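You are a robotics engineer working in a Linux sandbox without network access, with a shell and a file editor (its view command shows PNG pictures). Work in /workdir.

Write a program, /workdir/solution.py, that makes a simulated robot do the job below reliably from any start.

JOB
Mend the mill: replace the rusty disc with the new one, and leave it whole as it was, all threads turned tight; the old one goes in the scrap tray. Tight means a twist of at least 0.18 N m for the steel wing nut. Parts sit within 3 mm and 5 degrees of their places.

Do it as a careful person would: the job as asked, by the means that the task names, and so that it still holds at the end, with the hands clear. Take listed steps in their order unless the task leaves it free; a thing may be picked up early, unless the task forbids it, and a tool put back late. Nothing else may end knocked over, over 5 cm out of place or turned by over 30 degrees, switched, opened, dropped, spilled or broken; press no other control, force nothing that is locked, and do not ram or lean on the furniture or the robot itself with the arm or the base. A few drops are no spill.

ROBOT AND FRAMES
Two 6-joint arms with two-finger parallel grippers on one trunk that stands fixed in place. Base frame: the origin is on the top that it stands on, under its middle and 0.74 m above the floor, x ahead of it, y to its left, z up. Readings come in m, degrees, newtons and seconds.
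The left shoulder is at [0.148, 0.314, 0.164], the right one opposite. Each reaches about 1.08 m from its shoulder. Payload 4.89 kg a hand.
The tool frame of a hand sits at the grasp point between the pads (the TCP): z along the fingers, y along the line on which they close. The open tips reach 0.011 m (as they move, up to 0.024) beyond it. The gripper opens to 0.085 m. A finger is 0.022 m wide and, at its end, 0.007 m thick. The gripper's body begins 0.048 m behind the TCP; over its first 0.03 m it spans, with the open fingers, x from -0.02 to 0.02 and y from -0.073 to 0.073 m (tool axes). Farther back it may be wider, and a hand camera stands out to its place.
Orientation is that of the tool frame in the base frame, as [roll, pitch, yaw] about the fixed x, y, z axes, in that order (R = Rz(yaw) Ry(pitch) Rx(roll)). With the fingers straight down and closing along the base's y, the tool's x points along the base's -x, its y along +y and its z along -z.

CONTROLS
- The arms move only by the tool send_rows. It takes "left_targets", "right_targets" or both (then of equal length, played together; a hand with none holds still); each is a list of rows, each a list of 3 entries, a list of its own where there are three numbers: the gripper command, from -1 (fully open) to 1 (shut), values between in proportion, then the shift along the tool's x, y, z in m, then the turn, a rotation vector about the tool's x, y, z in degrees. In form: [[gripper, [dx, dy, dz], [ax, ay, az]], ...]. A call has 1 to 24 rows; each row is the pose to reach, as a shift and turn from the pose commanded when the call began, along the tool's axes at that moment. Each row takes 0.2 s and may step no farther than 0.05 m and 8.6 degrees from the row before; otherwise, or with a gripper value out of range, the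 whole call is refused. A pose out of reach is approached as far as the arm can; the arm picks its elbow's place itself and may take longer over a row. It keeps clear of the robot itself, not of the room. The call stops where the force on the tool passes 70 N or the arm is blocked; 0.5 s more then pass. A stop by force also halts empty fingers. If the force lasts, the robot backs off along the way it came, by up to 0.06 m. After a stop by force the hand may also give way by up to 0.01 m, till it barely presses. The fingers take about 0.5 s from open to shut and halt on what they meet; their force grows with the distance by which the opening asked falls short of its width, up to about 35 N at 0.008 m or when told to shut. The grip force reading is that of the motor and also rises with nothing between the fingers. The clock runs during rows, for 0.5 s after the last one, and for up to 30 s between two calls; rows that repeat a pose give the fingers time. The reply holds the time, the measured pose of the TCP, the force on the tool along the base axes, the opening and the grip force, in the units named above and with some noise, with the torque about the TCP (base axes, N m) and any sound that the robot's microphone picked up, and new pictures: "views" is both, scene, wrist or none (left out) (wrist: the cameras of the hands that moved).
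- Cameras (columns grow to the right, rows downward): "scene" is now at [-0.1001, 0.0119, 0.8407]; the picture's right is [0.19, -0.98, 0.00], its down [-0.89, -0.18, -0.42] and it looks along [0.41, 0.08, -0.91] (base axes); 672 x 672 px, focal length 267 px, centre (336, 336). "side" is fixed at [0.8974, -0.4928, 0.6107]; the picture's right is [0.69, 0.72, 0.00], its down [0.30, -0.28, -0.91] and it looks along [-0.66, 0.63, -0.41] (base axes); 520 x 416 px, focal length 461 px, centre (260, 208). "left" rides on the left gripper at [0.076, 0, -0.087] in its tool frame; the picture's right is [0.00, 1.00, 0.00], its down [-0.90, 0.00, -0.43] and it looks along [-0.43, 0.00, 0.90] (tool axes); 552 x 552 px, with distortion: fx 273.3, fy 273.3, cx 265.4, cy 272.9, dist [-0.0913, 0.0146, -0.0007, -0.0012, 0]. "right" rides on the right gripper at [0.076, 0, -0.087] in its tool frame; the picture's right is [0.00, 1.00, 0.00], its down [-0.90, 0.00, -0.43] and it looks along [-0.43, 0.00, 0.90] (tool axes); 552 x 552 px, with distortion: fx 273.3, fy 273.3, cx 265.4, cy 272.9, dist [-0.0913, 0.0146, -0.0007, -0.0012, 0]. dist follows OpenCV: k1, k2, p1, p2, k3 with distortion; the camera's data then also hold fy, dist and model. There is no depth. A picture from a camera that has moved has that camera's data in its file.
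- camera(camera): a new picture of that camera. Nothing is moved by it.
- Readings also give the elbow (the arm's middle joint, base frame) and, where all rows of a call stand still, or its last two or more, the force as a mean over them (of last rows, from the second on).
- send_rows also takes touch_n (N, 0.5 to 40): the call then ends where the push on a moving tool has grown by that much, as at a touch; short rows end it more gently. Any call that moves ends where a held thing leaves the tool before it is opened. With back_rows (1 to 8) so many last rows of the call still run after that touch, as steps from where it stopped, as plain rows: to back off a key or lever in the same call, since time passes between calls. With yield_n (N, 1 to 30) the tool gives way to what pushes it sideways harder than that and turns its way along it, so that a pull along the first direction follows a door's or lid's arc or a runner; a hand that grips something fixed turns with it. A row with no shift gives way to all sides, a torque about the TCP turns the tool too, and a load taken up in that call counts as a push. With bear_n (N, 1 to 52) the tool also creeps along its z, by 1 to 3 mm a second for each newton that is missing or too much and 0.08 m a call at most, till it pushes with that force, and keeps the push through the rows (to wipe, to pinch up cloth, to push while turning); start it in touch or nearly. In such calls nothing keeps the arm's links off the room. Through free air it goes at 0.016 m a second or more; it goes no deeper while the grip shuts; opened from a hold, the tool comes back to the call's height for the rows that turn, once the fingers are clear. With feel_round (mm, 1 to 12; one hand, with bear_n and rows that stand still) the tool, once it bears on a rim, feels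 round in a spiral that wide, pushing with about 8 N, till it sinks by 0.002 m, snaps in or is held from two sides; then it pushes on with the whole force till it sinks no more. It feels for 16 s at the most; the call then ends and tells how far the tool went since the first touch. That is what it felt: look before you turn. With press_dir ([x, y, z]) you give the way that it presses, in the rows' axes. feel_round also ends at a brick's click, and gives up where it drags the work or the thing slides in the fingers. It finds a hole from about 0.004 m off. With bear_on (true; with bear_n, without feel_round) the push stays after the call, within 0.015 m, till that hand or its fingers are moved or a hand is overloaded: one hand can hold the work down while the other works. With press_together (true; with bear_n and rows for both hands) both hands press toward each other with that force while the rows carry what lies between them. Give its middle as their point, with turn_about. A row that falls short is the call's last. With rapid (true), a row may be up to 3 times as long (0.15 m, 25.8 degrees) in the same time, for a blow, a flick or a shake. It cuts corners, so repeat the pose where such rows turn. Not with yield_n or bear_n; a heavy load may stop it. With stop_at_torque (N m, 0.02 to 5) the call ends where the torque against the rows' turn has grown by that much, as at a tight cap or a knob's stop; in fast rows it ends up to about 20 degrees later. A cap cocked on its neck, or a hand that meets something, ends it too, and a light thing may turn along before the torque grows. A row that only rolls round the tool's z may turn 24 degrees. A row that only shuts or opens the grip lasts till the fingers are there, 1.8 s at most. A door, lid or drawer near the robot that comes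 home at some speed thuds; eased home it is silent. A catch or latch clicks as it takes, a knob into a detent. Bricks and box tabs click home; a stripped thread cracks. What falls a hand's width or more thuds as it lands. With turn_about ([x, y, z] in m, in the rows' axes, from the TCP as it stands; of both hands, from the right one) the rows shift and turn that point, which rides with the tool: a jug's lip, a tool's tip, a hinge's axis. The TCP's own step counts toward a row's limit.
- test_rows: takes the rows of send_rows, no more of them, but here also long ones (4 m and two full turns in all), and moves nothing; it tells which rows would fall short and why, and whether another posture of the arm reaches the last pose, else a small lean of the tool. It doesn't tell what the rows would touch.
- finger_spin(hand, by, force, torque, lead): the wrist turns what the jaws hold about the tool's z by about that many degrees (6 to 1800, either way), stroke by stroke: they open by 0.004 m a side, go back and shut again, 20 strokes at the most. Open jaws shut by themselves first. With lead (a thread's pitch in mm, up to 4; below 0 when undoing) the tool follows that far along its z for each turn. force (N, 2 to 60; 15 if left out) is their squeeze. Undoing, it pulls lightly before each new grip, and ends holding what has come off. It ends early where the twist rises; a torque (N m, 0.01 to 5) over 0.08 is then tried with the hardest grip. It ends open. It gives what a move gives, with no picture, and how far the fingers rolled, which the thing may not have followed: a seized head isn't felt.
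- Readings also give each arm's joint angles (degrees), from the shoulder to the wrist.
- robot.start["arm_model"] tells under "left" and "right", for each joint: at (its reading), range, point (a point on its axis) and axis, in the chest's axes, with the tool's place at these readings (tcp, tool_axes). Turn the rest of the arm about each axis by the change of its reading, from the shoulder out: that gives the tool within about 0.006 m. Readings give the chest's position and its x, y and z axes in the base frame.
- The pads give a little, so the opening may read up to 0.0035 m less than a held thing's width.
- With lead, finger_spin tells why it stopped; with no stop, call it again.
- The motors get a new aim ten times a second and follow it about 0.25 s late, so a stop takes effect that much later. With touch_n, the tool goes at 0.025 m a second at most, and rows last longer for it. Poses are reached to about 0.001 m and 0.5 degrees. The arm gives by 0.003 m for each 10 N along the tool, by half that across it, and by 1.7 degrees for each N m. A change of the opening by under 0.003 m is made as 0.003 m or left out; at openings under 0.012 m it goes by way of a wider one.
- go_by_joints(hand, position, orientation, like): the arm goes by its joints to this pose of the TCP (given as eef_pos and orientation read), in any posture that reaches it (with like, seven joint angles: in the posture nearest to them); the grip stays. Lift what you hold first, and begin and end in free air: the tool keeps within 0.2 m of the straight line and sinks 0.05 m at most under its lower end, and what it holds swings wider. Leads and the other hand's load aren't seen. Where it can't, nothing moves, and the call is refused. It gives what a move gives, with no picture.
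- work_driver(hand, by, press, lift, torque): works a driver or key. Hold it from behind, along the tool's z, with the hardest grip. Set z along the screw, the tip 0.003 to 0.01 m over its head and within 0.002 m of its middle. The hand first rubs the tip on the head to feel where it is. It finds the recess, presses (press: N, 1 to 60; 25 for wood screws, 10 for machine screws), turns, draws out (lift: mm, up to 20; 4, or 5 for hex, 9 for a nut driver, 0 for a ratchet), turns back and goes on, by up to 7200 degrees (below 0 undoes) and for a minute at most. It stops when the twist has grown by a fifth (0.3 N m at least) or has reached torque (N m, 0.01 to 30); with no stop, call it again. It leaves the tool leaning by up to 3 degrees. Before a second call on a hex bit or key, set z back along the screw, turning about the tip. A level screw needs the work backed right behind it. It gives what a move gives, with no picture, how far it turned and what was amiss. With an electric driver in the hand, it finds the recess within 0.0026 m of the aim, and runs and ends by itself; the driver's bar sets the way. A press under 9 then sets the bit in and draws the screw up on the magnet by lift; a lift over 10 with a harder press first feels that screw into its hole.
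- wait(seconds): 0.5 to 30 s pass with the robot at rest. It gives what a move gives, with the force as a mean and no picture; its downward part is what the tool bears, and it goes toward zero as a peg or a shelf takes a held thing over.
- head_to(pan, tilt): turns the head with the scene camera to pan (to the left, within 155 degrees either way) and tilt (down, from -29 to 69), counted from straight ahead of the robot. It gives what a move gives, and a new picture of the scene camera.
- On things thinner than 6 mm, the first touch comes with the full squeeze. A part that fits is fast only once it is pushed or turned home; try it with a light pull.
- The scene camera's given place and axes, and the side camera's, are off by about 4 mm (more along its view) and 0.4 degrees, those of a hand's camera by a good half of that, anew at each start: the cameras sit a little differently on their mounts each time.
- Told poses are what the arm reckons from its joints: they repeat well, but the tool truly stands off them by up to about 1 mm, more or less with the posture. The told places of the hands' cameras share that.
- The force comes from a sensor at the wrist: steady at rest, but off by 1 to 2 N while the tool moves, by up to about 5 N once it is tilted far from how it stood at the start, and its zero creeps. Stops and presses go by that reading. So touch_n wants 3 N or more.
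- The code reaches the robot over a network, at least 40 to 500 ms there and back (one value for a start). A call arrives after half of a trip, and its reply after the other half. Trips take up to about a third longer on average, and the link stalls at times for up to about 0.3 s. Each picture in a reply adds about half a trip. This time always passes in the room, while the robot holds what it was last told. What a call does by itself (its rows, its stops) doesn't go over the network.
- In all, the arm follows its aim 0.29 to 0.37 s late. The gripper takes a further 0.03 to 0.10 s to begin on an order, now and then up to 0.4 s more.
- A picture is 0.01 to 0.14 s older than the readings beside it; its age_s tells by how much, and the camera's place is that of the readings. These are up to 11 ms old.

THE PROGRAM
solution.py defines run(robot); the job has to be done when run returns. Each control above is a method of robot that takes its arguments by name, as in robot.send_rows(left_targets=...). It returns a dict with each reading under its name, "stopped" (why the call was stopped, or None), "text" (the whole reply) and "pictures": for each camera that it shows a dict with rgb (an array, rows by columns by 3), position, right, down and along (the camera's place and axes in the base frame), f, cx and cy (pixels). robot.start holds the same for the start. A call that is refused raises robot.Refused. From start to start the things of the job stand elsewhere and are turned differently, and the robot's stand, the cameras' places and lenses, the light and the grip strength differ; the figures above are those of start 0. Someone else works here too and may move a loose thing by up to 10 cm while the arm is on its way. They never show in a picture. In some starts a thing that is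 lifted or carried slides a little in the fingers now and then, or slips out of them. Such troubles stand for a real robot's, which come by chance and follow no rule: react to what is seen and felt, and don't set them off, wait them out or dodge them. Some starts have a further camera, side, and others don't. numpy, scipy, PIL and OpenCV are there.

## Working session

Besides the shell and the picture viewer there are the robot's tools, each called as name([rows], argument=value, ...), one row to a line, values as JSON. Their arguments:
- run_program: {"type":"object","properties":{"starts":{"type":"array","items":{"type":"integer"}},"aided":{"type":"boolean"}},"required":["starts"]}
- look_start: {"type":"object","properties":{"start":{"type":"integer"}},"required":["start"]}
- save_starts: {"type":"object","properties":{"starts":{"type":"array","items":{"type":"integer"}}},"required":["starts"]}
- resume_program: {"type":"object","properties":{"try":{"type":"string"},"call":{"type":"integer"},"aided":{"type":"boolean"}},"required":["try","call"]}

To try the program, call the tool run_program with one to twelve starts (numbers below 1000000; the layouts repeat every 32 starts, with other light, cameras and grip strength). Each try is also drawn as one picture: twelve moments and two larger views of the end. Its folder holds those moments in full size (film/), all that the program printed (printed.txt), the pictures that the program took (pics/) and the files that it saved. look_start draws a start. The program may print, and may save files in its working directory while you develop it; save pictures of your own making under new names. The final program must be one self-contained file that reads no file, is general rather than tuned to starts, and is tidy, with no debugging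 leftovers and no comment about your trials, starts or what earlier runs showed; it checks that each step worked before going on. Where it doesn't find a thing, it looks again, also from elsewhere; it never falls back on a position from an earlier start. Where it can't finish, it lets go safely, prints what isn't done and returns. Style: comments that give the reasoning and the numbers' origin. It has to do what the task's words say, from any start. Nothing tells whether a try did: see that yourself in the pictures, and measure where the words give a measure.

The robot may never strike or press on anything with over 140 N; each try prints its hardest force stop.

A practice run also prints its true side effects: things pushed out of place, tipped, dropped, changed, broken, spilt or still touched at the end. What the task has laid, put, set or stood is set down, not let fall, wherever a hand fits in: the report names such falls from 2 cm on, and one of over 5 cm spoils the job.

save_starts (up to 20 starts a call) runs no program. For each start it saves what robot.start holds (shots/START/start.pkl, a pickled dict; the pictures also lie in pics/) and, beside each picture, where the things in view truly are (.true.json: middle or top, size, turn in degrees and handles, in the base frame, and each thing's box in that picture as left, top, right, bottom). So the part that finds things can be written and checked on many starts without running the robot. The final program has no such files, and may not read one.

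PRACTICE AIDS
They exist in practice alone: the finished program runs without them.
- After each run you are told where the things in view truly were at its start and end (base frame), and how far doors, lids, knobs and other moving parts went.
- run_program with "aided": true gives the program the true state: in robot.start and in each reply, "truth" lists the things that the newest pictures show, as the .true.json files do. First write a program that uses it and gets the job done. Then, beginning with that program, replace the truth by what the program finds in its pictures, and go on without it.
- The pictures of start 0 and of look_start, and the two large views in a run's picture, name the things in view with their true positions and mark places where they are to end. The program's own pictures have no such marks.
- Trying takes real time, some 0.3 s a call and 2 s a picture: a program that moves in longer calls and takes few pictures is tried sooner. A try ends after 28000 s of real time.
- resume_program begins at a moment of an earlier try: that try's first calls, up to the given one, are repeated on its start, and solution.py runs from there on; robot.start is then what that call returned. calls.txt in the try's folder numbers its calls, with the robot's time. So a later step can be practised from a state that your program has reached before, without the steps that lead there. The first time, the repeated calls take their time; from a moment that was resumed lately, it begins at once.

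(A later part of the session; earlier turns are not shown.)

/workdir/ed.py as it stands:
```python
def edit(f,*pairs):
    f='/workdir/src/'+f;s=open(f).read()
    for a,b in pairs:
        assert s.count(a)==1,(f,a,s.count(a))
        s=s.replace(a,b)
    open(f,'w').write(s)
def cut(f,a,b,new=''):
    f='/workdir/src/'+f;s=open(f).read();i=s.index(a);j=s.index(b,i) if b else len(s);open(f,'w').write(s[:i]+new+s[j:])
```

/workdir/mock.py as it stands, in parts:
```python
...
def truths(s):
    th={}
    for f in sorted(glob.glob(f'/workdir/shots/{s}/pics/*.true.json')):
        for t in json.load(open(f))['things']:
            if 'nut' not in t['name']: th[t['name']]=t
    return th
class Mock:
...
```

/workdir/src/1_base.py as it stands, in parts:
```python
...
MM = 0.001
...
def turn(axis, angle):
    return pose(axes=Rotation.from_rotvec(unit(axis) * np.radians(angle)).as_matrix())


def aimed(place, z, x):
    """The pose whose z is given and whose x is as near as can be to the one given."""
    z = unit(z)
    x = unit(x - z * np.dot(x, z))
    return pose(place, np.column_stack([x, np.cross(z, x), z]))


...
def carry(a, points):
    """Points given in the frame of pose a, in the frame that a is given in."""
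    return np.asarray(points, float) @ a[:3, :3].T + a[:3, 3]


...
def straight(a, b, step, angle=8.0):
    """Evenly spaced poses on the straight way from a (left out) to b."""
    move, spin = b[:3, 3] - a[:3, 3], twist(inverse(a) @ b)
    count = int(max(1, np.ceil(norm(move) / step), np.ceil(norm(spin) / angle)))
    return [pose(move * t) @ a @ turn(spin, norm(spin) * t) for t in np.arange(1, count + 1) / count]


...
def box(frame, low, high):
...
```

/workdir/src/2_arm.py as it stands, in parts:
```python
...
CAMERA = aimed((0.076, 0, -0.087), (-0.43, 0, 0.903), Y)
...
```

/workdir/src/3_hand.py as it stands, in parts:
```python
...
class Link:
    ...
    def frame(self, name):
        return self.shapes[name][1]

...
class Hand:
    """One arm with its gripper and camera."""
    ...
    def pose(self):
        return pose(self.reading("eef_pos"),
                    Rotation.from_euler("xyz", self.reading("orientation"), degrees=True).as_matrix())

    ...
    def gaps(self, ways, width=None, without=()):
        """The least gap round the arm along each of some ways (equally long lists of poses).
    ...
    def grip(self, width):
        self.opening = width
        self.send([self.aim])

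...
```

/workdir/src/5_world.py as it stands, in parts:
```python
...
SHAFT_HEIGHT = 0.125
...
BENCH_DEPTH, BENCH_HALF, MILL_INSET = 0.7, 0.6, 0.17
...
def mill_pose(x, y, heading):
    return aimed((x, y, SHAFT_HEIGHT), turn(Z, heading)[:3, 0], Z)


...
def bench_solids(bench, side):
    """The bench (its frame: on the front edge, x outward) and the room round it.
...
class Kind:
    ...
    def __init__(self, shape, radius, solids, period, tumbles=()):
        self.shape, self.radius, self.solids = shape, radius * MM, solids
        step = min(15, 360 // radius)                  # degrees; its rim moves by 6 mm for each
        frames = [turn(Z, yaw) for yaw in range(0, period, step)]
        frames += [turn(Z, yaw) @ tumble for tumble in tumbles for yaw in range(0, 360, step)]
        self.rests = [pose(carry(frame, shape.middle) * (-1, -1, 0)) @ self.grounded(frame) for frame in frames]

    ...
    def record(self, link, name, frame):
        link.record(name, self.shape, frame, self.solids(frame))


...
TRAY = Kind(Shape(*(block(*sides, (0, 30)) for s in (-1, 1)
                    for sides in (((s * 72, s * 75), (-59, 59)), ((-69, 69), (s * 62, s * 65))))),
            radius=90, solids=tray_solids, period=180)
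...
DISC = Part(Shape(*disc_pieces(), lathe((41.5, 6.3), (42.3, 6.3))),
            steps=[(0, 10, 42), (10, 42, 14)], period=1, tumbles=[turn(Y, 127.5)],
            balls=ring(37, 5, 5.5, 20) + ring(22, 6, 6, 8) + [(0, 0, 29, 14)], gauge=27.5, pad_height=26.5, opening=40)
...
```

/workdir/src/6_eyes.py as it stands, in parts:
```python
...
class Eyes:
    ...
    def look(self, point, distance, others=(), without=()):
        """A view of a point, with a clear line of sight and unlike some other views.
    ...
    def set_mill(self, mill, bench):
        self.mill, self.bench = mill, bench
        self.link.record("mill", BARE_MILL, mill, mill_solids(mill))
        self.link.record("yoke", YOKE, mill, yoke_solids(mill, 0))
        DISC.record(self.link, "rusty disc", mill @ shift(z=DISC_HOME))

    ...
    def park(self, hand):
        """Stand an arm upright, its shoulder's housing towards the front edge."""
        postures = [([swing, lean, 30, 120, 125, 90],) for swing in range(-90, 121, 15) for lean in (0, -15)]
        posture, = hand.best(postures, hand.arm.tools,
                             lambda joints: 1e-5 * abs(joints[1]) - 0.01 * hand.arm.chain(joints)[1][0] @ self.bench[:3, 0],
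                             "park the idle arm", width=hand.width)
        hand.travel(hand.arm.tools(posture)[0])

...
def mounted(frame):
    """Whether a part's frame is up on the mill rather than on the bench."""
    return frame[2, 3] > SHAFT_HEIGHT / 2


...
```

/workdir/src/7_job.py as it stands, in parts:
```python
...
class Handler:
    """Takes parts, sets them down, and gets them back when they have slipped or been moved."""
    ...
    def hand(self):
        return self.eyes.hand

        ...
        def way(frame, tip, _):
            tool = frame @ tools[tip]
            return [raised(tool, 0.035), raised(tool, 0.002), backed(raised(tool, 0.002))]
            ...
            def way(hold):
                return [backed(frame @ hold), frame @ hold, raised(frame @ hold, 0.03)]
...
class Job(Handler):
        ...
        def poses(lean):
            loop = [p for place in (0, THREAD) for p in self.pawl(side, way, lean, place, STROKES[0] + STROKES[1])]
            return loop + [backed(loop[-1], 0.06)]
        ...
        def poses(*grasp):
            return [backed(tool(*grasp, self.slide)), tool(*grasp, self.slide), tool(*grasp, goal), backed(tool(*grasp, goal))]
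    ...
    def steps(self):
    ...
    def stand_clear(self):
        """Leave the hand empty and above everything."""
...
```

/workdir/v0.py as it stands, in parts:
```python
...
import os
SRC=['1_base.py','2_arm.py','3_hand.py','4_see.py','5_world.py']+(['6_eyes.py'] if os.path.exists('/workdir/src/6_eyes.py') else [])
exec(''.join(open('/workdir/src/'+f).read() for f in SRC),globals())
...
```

```bash
cd /workdir; python3 - <<'E'
from ed import *
edit('5_world.py',("self.shape, self.radius, self.solids = shape, radius * MM, solids","self.shape, self.radius, self.solids, self.period = shape, radius * MM, solids, period"))
E
cat > m.py <<'E'
# kinematic rehearsal of the whole job with perfect eyes
from h import *
import mock
def alltruth(n):
    T={}
    for k in (n+32*k for k in range(6)): T={**mock.truths(k),**T}
    if n%32==0: T['leaflet']={'centre':[-.204,-.198,0],'yaw':90}
    T.setdefault('leaflet',{'centre':[.4,.25,0],'yaw':90});T.setdefault('nix scrap',{'top':[.08,.22,0],'yaw':90})
    return T
LOG=[];WORLD={};LOOK=[True]
def survey(e):
    link=e.link;T=WORLD['T'];yk=T['mill yoke'];f=1 if abs(yk['yaw'])<90 else -1
    mill=mill_pose(.1+f*.024,yk['centre'][1],0 if f>0 else 180);e.set_mill(mill,aimed(carry(mill,(-SHAFT_HEIGHT,0,MILL_INSET)),Z,mill[:3,2]))
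    e.hand=link.hands['right' if f<0 else 'left'];link.things['room']=bench_solids(e.bench,np.sign(e.hand.arm.shoulder@e.bench[:3,1]))
    link.over_bench=box(e.bench,(-BENCH_DEPTH,-BENCH_HALF,-1),(0,BENCH_HALF,2))
    l=T['leaflet'];link.things['clutter']=[box(pose((*l['centre'][:2],0))@turn(Z,l['yaw']),(-.24,-.12,0),(.24,.12,.28))]
    e.park(e.hand.other);t=T['nix scrap'];TRAY.record(link,'tray',pose((*t['top'][:2],0))@turn(Z,t['yaw']));DISC.record(link,'new disc',pose((*T['new disc']['centre'][:2],0)))
def find(e,name,kind):
    f=e.link.frame(name)
    if LOOK[0]: e.look(carry(f,kind.shape.middle),.18+kind.radius,without=[name])
    return f
def on_axis(e,name,kind,home,far):
    if name not in e.link.shapes or not mounted(e.link.frame(name)): return None
    v=[]
    for k in range(2*LOOK[0]): v.append(e.look(carry(home,kind.shape.middle),.16+kind.radius,v,[name]))
    return 0,0
Eyes.survey,Eyes.find,Eyes.on_axis=survey,find,on_axis
Eyes.shoot=lambda e,h:types.SimpleNamespace(told=h.pose@CAMERA)
Handler.clasp=lambda s,n,g:s.hand.grip(g or .036)
_send=Hand.send
def send(s,poses,**o):
    fr=sys._getframe(2).f_code.co_name;up=sys._getframe(1).f_code.co_name
    if o.get('touch_n')==3.5: _send(s,poses[:8]);return True
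    if o.get('touch_n')==16 and abs(WORLD['job'].slide)>.01: _send(s,straight(s.aim,pose(WORLD['job'].outward*.008)@poses[-1],.01));return True
    if up=='tighten':
        WORLD['n']=WORLD.get('n',0)+1;_send(s,poses);return WORLD['n']%25==0
    return _send(s,poses)
Hand.send=send;Job.press_wing=lambda *a:True;Hand.force=lambda s,g:0
_best=Hand.best
def best(s,options,way,cost,purpose,**w):
    o=_best(s,options,way,cost,purpose,**w)
    if purpose!='look' and 'park' not in purpose:
        LOG.append(purpose.split()[0]+':'+','.join(str(int(x if abs(x)>=1 else x*1e3)) if np.ndim(x)==0 else '(%.2f %.2f)'%tuple(x[:2,3]) for x in o[:2+('set' not in purpose)])+'|%.0f'%(s.gaps([way(*o)],**w)[0]*1e3))
    return o
Hand.best=best
def new(n):
    WORLD.clear();WORLD['T']=alltruth(n);m=mock.Mock(n,globals());job=WORLD['job']=Job(m);LOG.clear();return job,m
if __name__=='__main__':
  for n in map(int,sys.argv[1:]):
    job,m=new(n);t=time.time()
    for what,step in job.steps():
        try: step()
        except Trouble as e: LOG.append(f'\n   FAIL {what}: {e}');break
    else: job.stand_clear()
    print(n,WORLD['T']['mill yoke']['centre'][1],'t',int(m.t),'cpu',int(time.time()-t),' '.join(LOG),flush=True)
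E
export OMP_NUM_THREADS=1 OPENBLAS_NUM_THREADS=1; (python3 m.py 13 0 > /tmp/a.txt 2>&1 & python3 m.py 2 7 > /tmp/b.txt 2>&1; wait); cat /tmp/a.txt /tmp/b.txt; cut -c1-220 runs/032_start13/log.txt
```

```text
13 0.1 t 589 cpu 16 handle:75,10,17|15 handle:83,25,7|5 handle:72,16,13|5 set:(-0.00 -0.12),0|16 set:(-0.00 -0.22),0|12 turn:0|7 set:(-0.02 -0.28),0|12 turn:-5|2 slide:-1,85,-15|7 set:(0.05 0.24),20|10 slide:-1,85,-15|7 turn:15|7 turn:5|7
0 0.1 t 548 cpu 8 handle:75,0,17|15 handle:75,0,17|15 handle:66,0,13|6 set:(0.20 0.04),0|23 set:(0.22 0.14),0|12 turn:0|7 set:(0.20 -0.26),0|12 turn:-15|7 slide:-1,75,0|6 set:(0.14 -0.12),10|13 slide:-1,75,0|6 turn:15|7 turn:0|7
2 -0.1 t 569 cpu 10 handle:79,-20,7|10 handle:75,0,17|15 handle:66,0,13|6 set:(-0.00 -0.12),0|18 set:(-0.00 -0.22),0|14 turn:-5|7 set:(-0.00 -0.30),0|12 turn:-15|7 slide:-1,75,0|6 set:(0.17 0.08),10|12 slide:-1,75,0|6 turn:5|2 turn:0|7
7 0.0 t 583 cpu 12 handle:75,30,17|15 handle:75,-15,17|15 handle:74,-20,13|3 set:(-0.00 -0.12),0|18 set:(-0.00 -0.22),0|12 turn:0|7 set:(-0.00 -0.30),0|12 turn:-15|7 slide:-1,75,0|6 set:(0.06 0.21),20|9 slide:-1,75,0|6 turn:15|7 turn:0|7
   spot_mill [] -> (0.444,<[ 77.2 101.  125. ] up0.00 y0>) #6 5.9 cpu3
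   measure_mill [] -> <[ 76.2  99.4 125. ] up0.00 y0> #35 47.4 cpu18
   spot ['tray'] -> (0,<[166.1 108.8   0. ] up1.00 y157>) #35 47.4 cpu2
   spot ['tray'] -> (0,<[ 48.1 228.2   0. ] up1.00 y128>) #35 47.4 cpu2
   spot ['tray'] -> (0,<[ 48.8 231.4   0. ] up1.00 y129>) #35 47.4 cpu2
   spot ['tray'] -> (0.353,<[ 46.8 235.6   0. ] up1.00 y129>) #35 47.4 cpu2
   find tray <[ 45.4 235.7   0. ] up1.00 y129> err [-0.6 -0.3 11. ] views 2 proof 0.44 #45 86.9
   spot ['new disc'] -> (0.101,<[562.8   2.6  36.1] up-0.61 y58>) #45 86.9 cpu1
   spot ['new disc'] -> (0.751,<[230.5 -50.2  36.1] up-0.61 y-52>) #45 86.9 cpu1
   find new disc <[227.7 -31.8   0. ] up1.00 y1> err [-0.3 -0.8  0.1] views 2 proof 0.57 #54 102.6
   best handle the first nut (75,10,0.017) gap 15
   best handle the second nut (83,25,0.007) gap 5
   best handle the new disc (72,16,0.013) gap 5
DONE prepare #57 102.6 cpu 36 N[228,-31,21]/0 y[92,100,124]/90 n[66,40,125]/90 n[66,160,125]/90 R[108,100,124]/90
   find new disc <[227.7 -31.8   0. ] up1.00 y1> err [-0.3 -0.8  0.1] views 1 proof 0.68 #62 107.1
   best set down the new disc (<[  -4.5 -120.4    0. ] up1.00 y180>,0,-0.0174) gap 17
   landing ['new disc'] -> (<[  -4.5 -120.4    0. ] up1.00 y180>,<[  -4.5 -120.4   40.2] up-1.00 y30>,0.05) #64 107.1 cpu1
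   clasp ['new disc'] -> None #69 118.5 cpu0 w 27.2 N[228,-32,21]/0 y[92,100,124]/90 n[66,40,125]/90 n[66,160,125]/90 R[108,100,124]/90
    #75 132.7 stopped in row 11: touch  [  -3.7 -120.5   40.1] [0.4, 0.4, -3.0] 0.0272
   let_go [] -> None #77 135.3 cpu0 w 50.0 N[-4,-120,21]/0 y[92,100,124]/90 n[66,40,125]/90 n[66,160,125]/90 R[108,100,124]/90
   find new disc <[  -4.5 -120.4    0. ] up1.00 y180> err [-0.5 -0.4  0.2] views 1 proof 0.63 #81 137.6
DONE <lambda> #82 137.6 cpu 38 N[-4,-120,21]/0 y[92,100,124]/90 n[66,40,125]/90 n[66,160,125]/90 R[108,100,124]/90
FAIL AttributeError("'Part' object has no attribute 'period'") #82 137.6 on_axis < on_axis < remove_nut < undo_nut < logged N[-4,-120,21]/0 y[92,100,124]/90 n[66,40,125]/90 n[66,160,125]/90 R[108,100,124]/90
```

```bash
cd /workdir && ls && wc -l src/*.py x_log.py && cat build.sh
```

```text
__pycache__
build.sh
e1.py
e10.py
e11.py
e12.py
e13.py
e14.py
e15.py
e2.py
e3.py
e4.py
e5.py
e6.py
e7.py
e8.py
e9.py
ed.py
h.py
kin.py
last.sh
lib0.py
m.py
mock.py
mont.py
old
pics
runs
sh.py
sh2.py
shots
solution.py
src
start0
t.py
t_fit.py
t_fit2.py
t_fit3.py
t_kin.py
t_pawl.py
t_pawl2.py
t_plan.py
t_why.py
tab.py
v
v0.py
v1.py
v10.py
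v11.py
v12.py
v13.py
v14.py
v15.py
v2.py
v3.py
v4.py
v5.py
v6.py
v7.py
v8.py
v9.py
vis.py
x_gap.py
x_log.py
x_mock.py
x_probe.py
x_run.py
x_truth.py
  111 src/1_base.py
  280 src/2_arm.py
  203 src/3_hand.py
  228 src/4_see.py
  189 src/5_world.py
  275 src/6_eyes.py
  478 src/7_job.py
   82 x_log.py
 1846 total
#!/bin/bash
# build.sh [extra files]: concatenates the modules into solution.py
cd /workdir; cat "$@" > solution.py; python3 -m py_compile solution.py && wc -l solution.py
```

```bash
cd /workdir && cat src/1_base.py src/2_arm.py
```

```text
from contextlib import suppress
from functools import partial, reduce
from itertools import chain, product

import cv2
import numpy as np
from scipy import ndimage
from scipy.spatial import ConvexHull
from scipy.spatial.transform import Rotation

# Lengths are in metres and angles in degrees; a pose is a 4 x 4 matrix.
MM = 0.001
X, Y, Z = np.eye(3)


class Trouble(Exception):
    """A step went wrong; the text says how. A new look and a new try may mend it."""


class NoRoom(Trouble):
    """No pose or way keeps clear of everything. Nothing has moved."""


# ---------------------------------------------------------------- geometry

def norm(v):
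    return np.sqrt(np.einsum("...i,...i->...", v, v))


def unit(v):
    v = np.asarray(v, float)
    return v / np.maximum(norm(v), 1e-12)[..., None]


def pose(place=(0, 0, 0), axes=np.eye(3)):
    result = np.eye(4)
    result[:3, :3], result[:3, 3] = axes, place
    return result


def shift(x=0.0, y=0.0, z=0.0):
    return pose((x, y, z))


def turn(axis, angle):
    return pose(axes=Rotation.from_rotvec(unit(axis) * np.radians(angle)).as_matrix())


def aimed(place, z, x):
    """The pose whose z is given and whose x is as near as can be to the one given."""
    z = unit(z)
    x = unit(x - z * np.dot(x, z))
    return pose(place, np.column_stack([x, np.cross(z, x), z]))


def inverse(a):
    return np.linalg.inv(a)


def carry(a, points):
    """Points given in the frame of pose a, in the frame that a is given in."""
    return np.asarray(points, float) @ a[:3, :3].T + a[:3, 3]


def twist(a):
    """The rotation vector of a pose, or of each of many."""
    return np.degrees(Rotation.from_matrix(a[..., :3, :3]).as_rotvec())


def straight(a, b, step, angle=8.0):
    """Evenly spaced poses on the straight way from a (left out) to b."""
    move, spin = b[:3, 3] - a[:3, 3], twist(inverse(a) @ b)
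    count = int(max(1, np.ceil(norm(move) / step), np.ceil(norm(spin) / angle)))
    return [pose(move * t) @ a @ turn(spin, norm(spin) * t) for t in np.arange(1, count + 1) / count]


# A solid is a function that gives the signed distance of points from it.

def capsule(a, b, radius):
    a, way = np.asarray(a, float), np.subtract(b, a)

    def distance(points):
        off = points - a
        part = np.clip(off @ way / max(way @ way, 1e-12), 0, 1)
        return norm(off - part[..., None] * way) - radius
    return distance


def outside(*beyond):
    """Distance from a body, given how far points lie beyond each of its square-set faces."""
    return np.sqrt(sum(np.maximum(b, 0) ** 2 for b in beyond)) + np.minimum(reduce(np.maximum, beyond), 0)


def cylinder(a, b, radius):
    middle, axis, half = np.add(a, b) / 2, unit(np.subtract(b, a)), norm(np.subtract(b, a)) / 2

    def distance(points):
        off = points - middle
        along = off @ axis
        return outside(np.abs(along) - half, norm(off - along[..., None] * axis) - radius)
    return distance


def box(frame, low, high):
    back, middle, half = inverse(frame), np.add(low, high) / 2, np.subtract(high, low) / 2

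    def distance(points):
        return outside(*np.moveaxis(np.abs(carry(back, points) - middle) - half, -1, 0))
    return distance


# ---------------------------------------------------------------- the robot's shape

FULL_WIDTH = 0.085
# The hand camera in the tool frame (data sheet): x is the picture's right, z the view.
CAMERA = aimed((0.076, 0, -0.087), (-0.43, 0, 0.903), Y)
# The controller refuses poses that bring the arm near the rest of the robot or near its own
# limbs; by the post it treats the gripper like a rod 0.1 m thick (all probed with test_rows).
BODY_GAP, OWN_GAP = 0.005, 0.025
GUARD = np.array([(0, 0, z, 0.049) for z in (-0.06, -0.085, -0.11)])


def tip_reach(width):
    """How far the finger tips stand beyond the TCP: they swing on a parallelogram."""
    return np.interp(width, (0, 0.026, 0.043, 0.064, 0.085), (0.0242, 0.0242, 0.0223, 0.0181, 0.0111))


def gripper_balls(width):
    """Balls (x, y, z, radius in the tool frame) that fill the fingers, links, palm and camera.

    The outline is that of the data sheet, refined with side views of one hand from the other.
    """
    half, tip = width / 2 / MM, tip_reach(width) / MM
    joint, knee = np.array([half + 19, tip - 52]), np.array([53 + half * 0.24, -62 - half * 0.4])
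    balls = [(0, 0, -68, 20), (0, 0, -95, 24), (0, 0, -122, 38), (0, 0, -145, 38), (58, 0, -113, 14)]
    for side in (-1, 1):
        balls += [(83, side * 6, -101, 19), (0, side * 26, -80, 20)]
        for x in (-1, 1):
            balls += [(x * 7, side * (half + 3.5), tip - 4, 4.5)]
            balls += [(x * 4.5, side * (half + 6.5), tip - back, 7) for back in (13, 24, 35)]
            balls += [(x * 8, side * y, z, 12) for y, z in (joint, (joint + knee) / 2, knee, (50, -88))]
    return np.array(balls) * MM


def post_solids():
    """The camera post, which is part of the robot: foot, plate, leaning pole and head."""
    return [cylinder((0, 0, 0), (0, 0, 0.08), 0.05),
            box(pose(), (-0.115, -0.026, 0.08), (0.075, 0.026, 0.10)),
            capsule((0, 0, 0.10), (-0.16, 0, 0.772), 0.015),
            capsule((-0.15, 0, 0.84), (-0.12, 0, 0.84), 0.12)]


def beads(a, b, radius):
    """A row of balls that stands in for a capsule."""
    return np.linspace([*a, radius], [*b, radius], int(2 + 2 * norm(np.subtract(b, a)) / radius))


def post_balls():
    """The post as it hides things from a camera."""
    return np.vstack([beads((0, 0, 0.01), (0, 0, 0.05), 0.055), beads((0, 0, 0.10), (-0.16, 0, 0.772), 0.021),
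                      *(beads((-0.11, y, 0.09), (0.064, y, 0.09), 0.016) for y in (-0.015, 0.015))])


class Arm:
    """Kinematics of one arm, for many postures at once.

    Both are the same six-joint arm with three parallel axes, the left one mirrored. Only
    the posture of the start is used (arm ahead, elbow up, wrist not flipped), so that every
    way can be sent as plain rows.
    """

    def __init__(self, start, name):
        model = start["arm_model"][name]
        real = [0, 1, 3, 4, 5, 6]                      # the third entry is no joint
        at = np.array(model["point"])[real] + start["chest position"]
        across = np.array(model["axis"][1])
        self.mirror = np.array([1.0, -np.sign(at[0, 1]), 1.0])
        self.shoulder = at[0]
        self.upper, self.fore = (norm(v - across * (v @ across)) for v in (at[2] - at[1], at[3] - at[2]))
        self.aside = abs((at[4] - at[0]) @ across)
        self.wrist = norm(at[5] - at[4]) / np.sqrt(2)  # the last point lies as far along the tool
        self.tool = norm(np.add(model["tcp"], start["chest position"]) - at[5]) + self.wrist
        self.limits = np.array(model["range"])[real] + [2, -2]
        self.limits[4] = 14, 166                       # away from the wrist's dead points
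        self.limits[2] = 15, 157.5                     # the elbow neither stretched nor folded shut

    def chain(self, joints):
        """Elbow, the three wrist points, the parallel axes' direction and the tool's pose."""
        q = np.radians(np.atleast_2d(joints)).T[..., None]
        ahead, across = np.cos(q[0]) * X + np.sin(q[0]) * Y, np.cos(q[0]) * Y - np.sin(q[0]) * X

        def leaning(angle):
            return np.sin(angle) * ahead + np.cos(angle) * Z
        link = leaning(q[1] + q[2] - q[3] + np.pi / 2)
        z = np.cos(q[4]) * across + np.sin(q[4]) * leaning(q[1] + q[2] - q[3] + np.pi)
        x = -np.cos(q[5]) * link - np.sin(q[5]) * np.cross(z, link)
        elbow = self.upper * leaning(q[1])
        first = elbow + self.fore * leaning(q[1] + q[2])
        second = first + self.aside * across
        third = second + self.wrist * link
        points = [self.shoulder + p * self.mirror for p in (elbow, first, second, third, third + self.tool * z)]
        x, z = x * self.mirror, z * self.mirror
        tool = np.tile(np.eye(4), (len(x), 1, 1))
        tool[:, :3] = np.stack([x, np.cross(z, x), z, points[4]], -1)
        return points[:4], across * self.mirror, tool

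    def tools(self, joints):
        return self.chain(joints)[2]

    def solve(self, poses):
        """Joint angles for tool poses; NaN where there are none within the limits."""
        poses = np.asarray(poses).reshape(-1, 4, 4)
        x, z = poses[:, :3, 0] * self.mirror, poses[:, :3, 2] * self.mirror
        third = (poses[:, :3, 3] - self.shoulder) * self.mirror - self.tool * z
        with np.errstate(invalid="ignore", divide="ignore"):
            q0 = np.arctan2(third[:, 1], third[:, 0]) - np.arcsin(self.aside / norm(third[:, :2]))
            ahead = np.column_stack([np.cos(q0), np.sin(q0), 0 * q0])
            across = np.cross(Z, ahead)
            link = unit(np.cross(z, across))
            second = third - self.wrist * link
            out, up = (second * ahead).sum(1), second[:, 2]
            q2 = np.arccos((out ** 2 + up ** 2 - self.upper ** 2 - self.fore ** 2) / (2 * self.upper * self.fore))
            q1 = np.arctan2(out, up) - np.arctan2(self.fore * np.sin(q2), self.upper + self.fore * np.cos(q2))
            q3 = q1 + q2 + np.pi / 2 - np.arctan2((link * ahead).sum(1), link[:, 2])
            q4 = np.arccos((z * across).sum(1))
            q5 = np.arctan2(-(x * np.cross(z, link)).sum(1), -(x * link).sum(1))
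            middle = self.limits.mean(1)
            joints = (np.degrees(np.column_stack([q0, q1, q2, q3, q4, q5])) - middle + 180) % 360 - 180 + middle
            joints[~((joints >= self.limits[:, 0]) & (joints <= self.limits[:, 1])).all(1)] = np.nan
        return joints

    def limbs(self, joints):
        """Capsules (end, end, radius) round the arm's housings and tubes, shoulder first."""
        (elbow, first, second, third), across, tool = self.chain(joints)
        link, z = unit(third - second), tool[:, :3, 2]
        return [(self.shoulder + 0.04 * across, self.shoulder + 0.155 * across, 0.063),
                (self.shoulder + 0.138 * across, elbow + 0.138 * across, 0.052),
                (elbow + 0.01 * across, elbow + 0.155 * across, 0.063),
                (elbow + 0.007 * across, first + 0.007 * across, 0.042),
                (first - 0.015 * across, second, 0.042),
                (second - 0.02 * link, third, 0.042),
                (third - 0.02 * z, third + 0.085 * z, 0.041)], tool

    def foot(self):
        return capsule(self.shoulder * (1, 1, 0), self.shoulder + 0.01 * Z, 0.07)

    def solids(self, joints, width):
        """The whole arm as an obstacle for the other one."""
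        limbs, tool = self.limbs(joints)
        hand = [(carry(tool[0], (0, -0.045, -0.07)), carry(tool[0], (0, 0.045, -0.07)), 0.04),
                (carry(tool[0], (0, 0, -0.13)), carry(tool[0], (0.083, 0, -0.101)), 0.035),
                (carry(tool[0], (0, -width / 2, 0)), carry(tool[0], (0, width / 2, 0)), 0.03)]
        return [self.foot()] + [capsule(a[0], b[0], r) for a, b, r in limbs] + [capsule(*c) for c in hand]

    def balls(self, joints, width):
        """The whole arm as it hides things from a camera; that camera's own case is left out."""
        limbs, tool = self.limbs(joints)
        hand = gripper_balls(width)
        hand = hand[hand[:, 0] < 0.05]
        return np.vstack([beads(self.shoulder * (1, 1, 0), self.shoulder + 0.04 * Z, 0.08),
                          *(beads(a[0], b[0], radius + 0.006) for a, b, radius in limbs),
                          np.column_stack([carry(tool[0], hand[:, :3]), hand[:, 3] + 0.002])])

    def room(self, joints, balls, body, things):
        """The least gap round the arm in each posture; -1 for postures that don't exist.

        balls ride on the tool, body holds the solids of the rest of the robot and things
        those of the room.
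        """
        joints = np.atleast_2d(joints)
        gap, real = np.full(len(joints), -1.0), ~np.isnan(joints[:, 0])
        if not real.any():
            return gap
        limbs, tool = self.limbs(joints[real])
        points, radii = [], []
        for (a, b, radius), count in zip(limbs, (3, 11, 4, 11, 5, 5, 5)):
            points.append(a[:, None] + (b - a)[:, None] * np.linspace(0, 1, count)[:, None])
            radii += [radius] * count
        balls = np.vstack([GUARD, balls])
        points.append(np.einsum("nij,kj->nki", tool[:, :3, :3], balls[:, :3]) + tool[:, None, :3, 3])
        hand = len(radii)
        wrist, guard = hand - 15, slice(hand, hand + len(GUARD))
        points, radii = np.concatenate(points, 1), np.r_[radii, balls[:, 3]]
        to_body, to_things = radii.copy(), radii.copy()
        to_body[:guard.stop] += BODY_GAP
        to_things[guard] = 0
        gaps = [(solid(points) - to_body).min(1) for solid in body]
        gaps += [(solid(points) - to_things).min(1) for solid in things]
        # Against its own limbs: wrist and hand can meet foot and upper arm, the hand the forearm too.
        own = [(self.foot()(points[:, wrist:]) - to_things[wrist:]).min(1)]
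        for (a, b, radius), begin in zip(limbs, (wrist, wrist, hand, hand)):
            off, way = points[:, begin:] - a[:, None], (b - a)[:, None]
            part = np.clip((off * way).sum(2) / (way * way).sum(2), 0, 1)
            own.append((norm(off - part[..., None] * way) - to_things[begin:]).min(1) - radius)
        gaps.append(3 * (np.min(own, 0) - OWN_GAP))    # OWN_GAP is a berth already: little more is wanted
        gap[real] = np.min(gaps, 0)
        return gap


# How far (m) the hand can move for a degree of each joint, roughly: for spacing the checks.
SWEEP = np.radians([0.6, 0.7, 0.55, 0.3, 0.26, 0.1])


def between(a, b, step=0.012):
    """Postures from a (left out) to b."""
    count = int(max(1, np.ceil(norm((b - a) * SWEEP) / step)))
    return a + (b - a) * (np.arange(1, count + 1) / count)[:, None]


def through(corners):
    return np.vstack([corners[:1]] + [between(a, b) for a, b in zip(corners, corners[1:])])


def grow_trees(start, goal, blocked, limits, random):
    """Corners of some free way: two trees of straight joint moves are grown towards each other."""
    def grow(tree, towards):
        index = int(np.argmin(norm((np.array([joints for joints, _ in tree]) - towards) * SWEEP)))
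        way = between(tree[index][0], towards)
        bad = blocked(way)
        reach = int(np.argmax(bad)) - 2 if bad.any() else len(way)
        if reach > 0:
            tree.append((way[reach - 1], index))
        return reach > 0, not bad.any()

    def branch(tree):
        way, index = [], len(tree) - 1
        while index is not None:
            joints, index = tree[index]
            way.append(joints)
        return way

    trees = [(start, None)], [(goal, None)]
    for count in range(300):
        one, other = trees[count % 2], trees[1 - count % 2]
        sample = start + (goal - start) * random.random() + random.normal(size=6) * (10 + count / 6)
        if grow(one, np.clip(sample, *limits.T))[0] and grow(other, one[-1][0])[1]:
            return branch(trees[0])[::-1] + branch(trees[1])[1:]
    return None


def plan(arm, start, goal, room, seed=0):
    """A list of postures from start to goal that keeps clear, or None.

    First tried are ways that rise at both ends and pass the pole on the arm's own side, then a
    search; at last the corners are cut.
    A wide berth is preferred, but near the ends no more is asked than the ends themselves have.
    """
    ends = np.array([start, goal])
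    at_ends, random = room(ends) - 0.002, np.random.default_rng(seed)

    def blocked(way):
        near = at_ends + 0.15 * np.maximum(norm((way[:, None] - ends) * SWEEP) - 0.04, 0)
        return room(way) < np.minimum(berth, near.min(1))

    def length(way):
        return norm(np.diff(way, axis=0) * SWEEP).sum()

    def leave(tool, height, aside):
        """Postures that take the tool up, before the pole, and over to the arm's own side of it."""
        side, poses = np.sign(arm.shoulder[1]), [shift(z=max(height - tool[2, 3], 0.01)) @ tool]
        if aside and side * tool[1, 3] < 0.05:
            poses.append(shift(x=max(0.1 - tool[0, 3], 0)) @ poses[-1])
            poses.append(shift(y=side * 0.08 - tool[1, 3]) @ poses[-1])
        if aside and side * tool[1, 3] < aside:
            poses.append(shift(y=side * aside - poses[-1][1, 3]) @ poses[-1])
        return [joints for joints in arm.solve(poses) if not np.isnan(joints[0])]

    first, last = arm.tools(ends)
    plain = [ends] + [[start, *leave(first, *how), *leave(last, *how)[::-1], goal]
                      for how in product((0.12, 0.2, 0.28, 0.36, 0.45), (0, 0.14, 0.24))]
    found = []
    for berth, search in ((0.03, seed), (0.018, seed), (0.018, True), (0.008, seed), (0.008, True)):
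        if search:
            corners = grow_trees(start, goal, blocked, arm.limits, random)
        else:
            corners = next((way for way in plain
                            if not any(blocked(through(way)[::step]).any() for step in (6, 1))), None)
        if corners is None:
            continue
        way = through(corners)
        for _ in range(60 if len(corners) > 2 else 0):
            i, j = np.sort(random.integers(len(way), size=2))
            cut = between(way[i], way[j])
            if length(np.vstack([way[i], cut])) < 0.98 * length(way[i:j + 1]) and not blocked(cut).any():
                way = np.vstack([way[:i + 1], cut, way[j + 1:]])
        found.append((length(way) - 10 * berth, way))
        if length(way) < 1.6 * length(ends) + 0.6:
            break
    return min(found, key=lambda entry: entry[0])[1] if found else None
```

```bash
cd /workdir && cat src/3_hand.py
```

```text
# ---------------------------------------------------------------- moving a hand

def thinned(poses, count):
    """At most so many of the poses, the last one among them."""
    return [poses[index] for index in np.unique(np.linspace(len(poses) - 1, 0, count).round().astype(int))]


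class Link:
    """The robot, with its newest readings and the solids that stand round it."""

    def __init__(self, robot):
        self.robot, self.latest = robot, robot.start
        self.things = {}                               # name -> solids, to keep clear of
        self.shapes = {}                               # name -> shape and frame, for what pictures show
        self.over_bench = None                         # the space above the bench, as a solid
        self.hands = {name: Hand(self, name) for name in ("left", "right")}

    def call(self, control, **arguments):
        try:
            reply = getattr(self.robot, control)(**arguments)
        except self.robot.Refused as refusal:
            raise Trouble(f"the robot refused a move ({refusal})") from None
        self.latest = {**self.latest, **reply}         # a picture comes without readings
        return reply

    def record(self, name, shape, frame, solids):
        self.things[name], self.shapes[name] = solids, (shape, frame)

    def forget(self, name):
        self.things.pop(name, None)
        self.shapes.pop(name, None)

    def frame(self, name):
        return self.shapes[name][1]

    def solids(self, without=()):
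        return [solid for name, solids in self.things.items() if name not in without for solid in solids]


class Hand:
    """One arm with its gripper and camera."""

    def __init__(self, link, name):
        self.link, self.name, self.arm = link, name, Arm(link.latest, name)
        self.aim = self.pose                           # the pose commanded last; rows count from it
        self.opening = FULL_WIDTH                      # the width commanded last
        self.load = None                               # balls round what it holds, in the tool frame
        self.mount_error = np.eye(4)                   # how the camera sits off its told place

    def reading(self, name):
        return np.array(self.link.latest[f"{self.name}_{name}"], float)

    @property
    def pose(self):
        return pose(self.reading("eef_pos"),
                    Rotation.from_euler("xyz", self.reading("orientation"), degrees=True).as_matrix())

    @property
    def joints(self):
        return np.delete(self.reading("joint angles"), 2)

    @property
    def width(self):
        return float(self.reading("width"))

    @property
    def other(self):
        return next(hand for hand in self.link.hands.values() if hand is not self)

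    @property
    def solids(self):
        return self.arm.solids(self.joints, self.width)

    def room(self, width=None, load=None, without=()):
        """A function that gives the gap round this arm for postures, as things stand now."""
        balls = gripper_balls(self.width if width is None else width)
        body, things = post_solids() + self.other.solids, self.link.solids(without)
        if load is None:
            return lambda joints: self.arm.room(joints, balls, body, things)
        # A load is kept over the bench, where it can be found again if it slips.
        return lambda joints: np.fmin(self.arm.room(joints, np.vstack([balls, load]), body, things),
                                      -self.link.over_bench(self.arm.tools(joints)[:, :3, 3]) - 0.02)

    def gaps(self, ways, width=None, without=()):
        """The least gap round the arm along each of some ways (equally long lists of poses).

        width is the fingers' opening: one for all poses of a way, or one for each.
        """
        if not len(ways):
            return np.zeros(0)
        joints = self.arm.solve(ways).reshape(len(ways), -1, 6)
        # A joint that would have to unwind by a full turn on the way rules that way out.
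        gaps = np.where((np.abs(np.diff(joints, axis=1)) > 90).any((1, 2)), -1.0, 1.0)
        for step, opening in enumerate(np.broadcast_to(width, joints.shape[1])):
            left = gaps > 0
            gaps[left] = np.minimum(gaps[left], self.room(opening, without=without)(joints[left, step]))
        return gaps

    def choices(self, options, way, cost, enough=0.012, **what):
        """The options whose ways are clear, by most room (up to enough) less their cost (in m)."""
        gaps = self.gaps([way(*option) for option in options], **what)
        ranked = sorted(np.flatnonzero(gaps > 0), key=lambda index: cost(*options[index]) - min(gaps[index], enough))
        for index in ranked[:25]:
            poses = way(*options[index])
            # Ask the controller too, for a way 2 mm nearer to the pole than is planned.
            nearer = [pose(2 * MM * unit(((-0.04, 0, 0) - carry(p, -0.09 * Z)) * (1, 1, 0))) @ p for p in poses]
            lead = self.route(nearer[0], self.room(without=self.link.things))
            if lead is not None and self.allows(thinned(lead, 12) + thinned(nearer, 12)):
                yield options[index]

    def best(self, options, way, cost, purpose, **what):
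        for option in self.choices(options, way, cost, **what):
            return option
        raise NoRoom(f"there is no room to {purpose}")

    def rows(self, poses):
        rows, grip, last = [], 1 - 2 * self.opening / FULL_WIDTH, np.zeros(3)
        for step in inverse(self.aim) @ np.array(poses):
            spin = twist(step)                         # past half a turn it has to go on, not flip over
            last = min((spin + whole * unit(spin) for whole in (0, -360, 360)), key=lambda v: norm(v - last))
            rows.append([grip, step[:3, 3].tolist(), last.tolist()])
        return {f"{self.name}_targets": rows}

    def allows(self, poses):
        """Whether the controller, which has a check of its own, would play these poses."""
        try:
            return "fall short" not in self.link.robot.test_rows(**self.rows(thinned(poses, 24)))["text"]
        except self.link.robot.Refused:
            return False

    def send(self, poses, **options):
        """Play the poses as rows. Tells whether a stop that was asked for ended them early."""
        for first in range(0, len(poses), 24):
            part = poses[first:first + 24]
            reply = self.link.call("send_rows", **self.rows(part), **options)
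            why = reply["stopped"] or ("a pose was out of reach" if "out of reach" in reply["text"] else "")
            if "row's line" in why:                    # a touch leaves the aim on the way
                way = [p for a, b in zip([self.aim] + part, part) for p in straight(a, b, 0.2 * MM)]
                self.aim = min(way, key=lambda p, at=self.pose: norm(p[:3, 3] - at[:3, 3]))
            else:
                self.aim = self.pose if why or "bear_n" in options else part[-1]
            if self.load is not None and ("left the tool" in why or self.width < 2 * MM):
                self.load = None
                raise Trouble("a part slipped out of the fingers")
            if any(word in why for word in ("its limit", "blocked", "out of reach")):
                raise Trouble(why)
            if why:
                return True
        return False

    def line(self, goal, step=0.015, **options):
        return self.send(straight(self.aim, goal, step), **options)

    def move(self, by, step=0.015, **options):
        return self.line(pose(by) @ self.aim, step, **options)

    def grip(self, width):
        self.opening = width
        self.send([self.aim])

    def route(self, goal, room, seed=0):
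        """Rows along a planned way to a pose, or None."""
        start, end = self.arm.solve([self.aim, goal])
        way = plan(self.arm, self.joints if np.isnan(start[0]) else start, end, room, seed) if room(end)[0] > 0 else None
        if way is None:
            return None
        # The arm lags and so cuts corners: rows are no longer than the gap round it allows.
        way = np.vstack([between(a, b, 2 * MM) for a, b in zip(way, way[1:])])
        tools, stride = self.arm.tools(way), np.clip(room(way), 0.015, 0.042)
        poses, last = [self.aim], way[0]
        for joints, tool, most in zip(way, tools, stride):
            step = inverse(poses[-1]) @ tool
            if (norm(step[:3, 3]) > most or norm(twist(step)) > 7.0
                    or norm((joints - last) * SWEEP) > 1.5 * most):
                poses.append(tool)
                last = joints
        return poses[1:] + straight(poses[-1], goal, 0.045, 8.4)

    def travel(self, goal, opening=None):
        """Go to a pose through free air; the fingers may change meanwhile."""
        if opening is not None:
            self.opening = opening
        room = self.room(max(self.width, self.opening), self.load)
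        for seed in range(4):
            poses = self.route(goal, room, seed)
            if poses is not None and self.allows(poses):
                self.send(poses)
                return self.settle()
        raise NoRoom(f"no free way was found for the {self.name} arm")

    def settle(self):
        """In free air, take out what the tool is off its aim, so that errors don't add up."""
        goal, off = self.aim, inverse(self.aim) @ self.pose
        if norm(off[:3, 3]) > 0.8 * MM or norm(twist(off)) > 0.5:
            self.aim = self.pose
            self.line(goal)

    def force(self, goal):
        """Go to a pose close by and give the force on the tool there, as a mean over 0.6 s."""
        self.send([goal] * 4)
        return self.reading("wrist_force")
```

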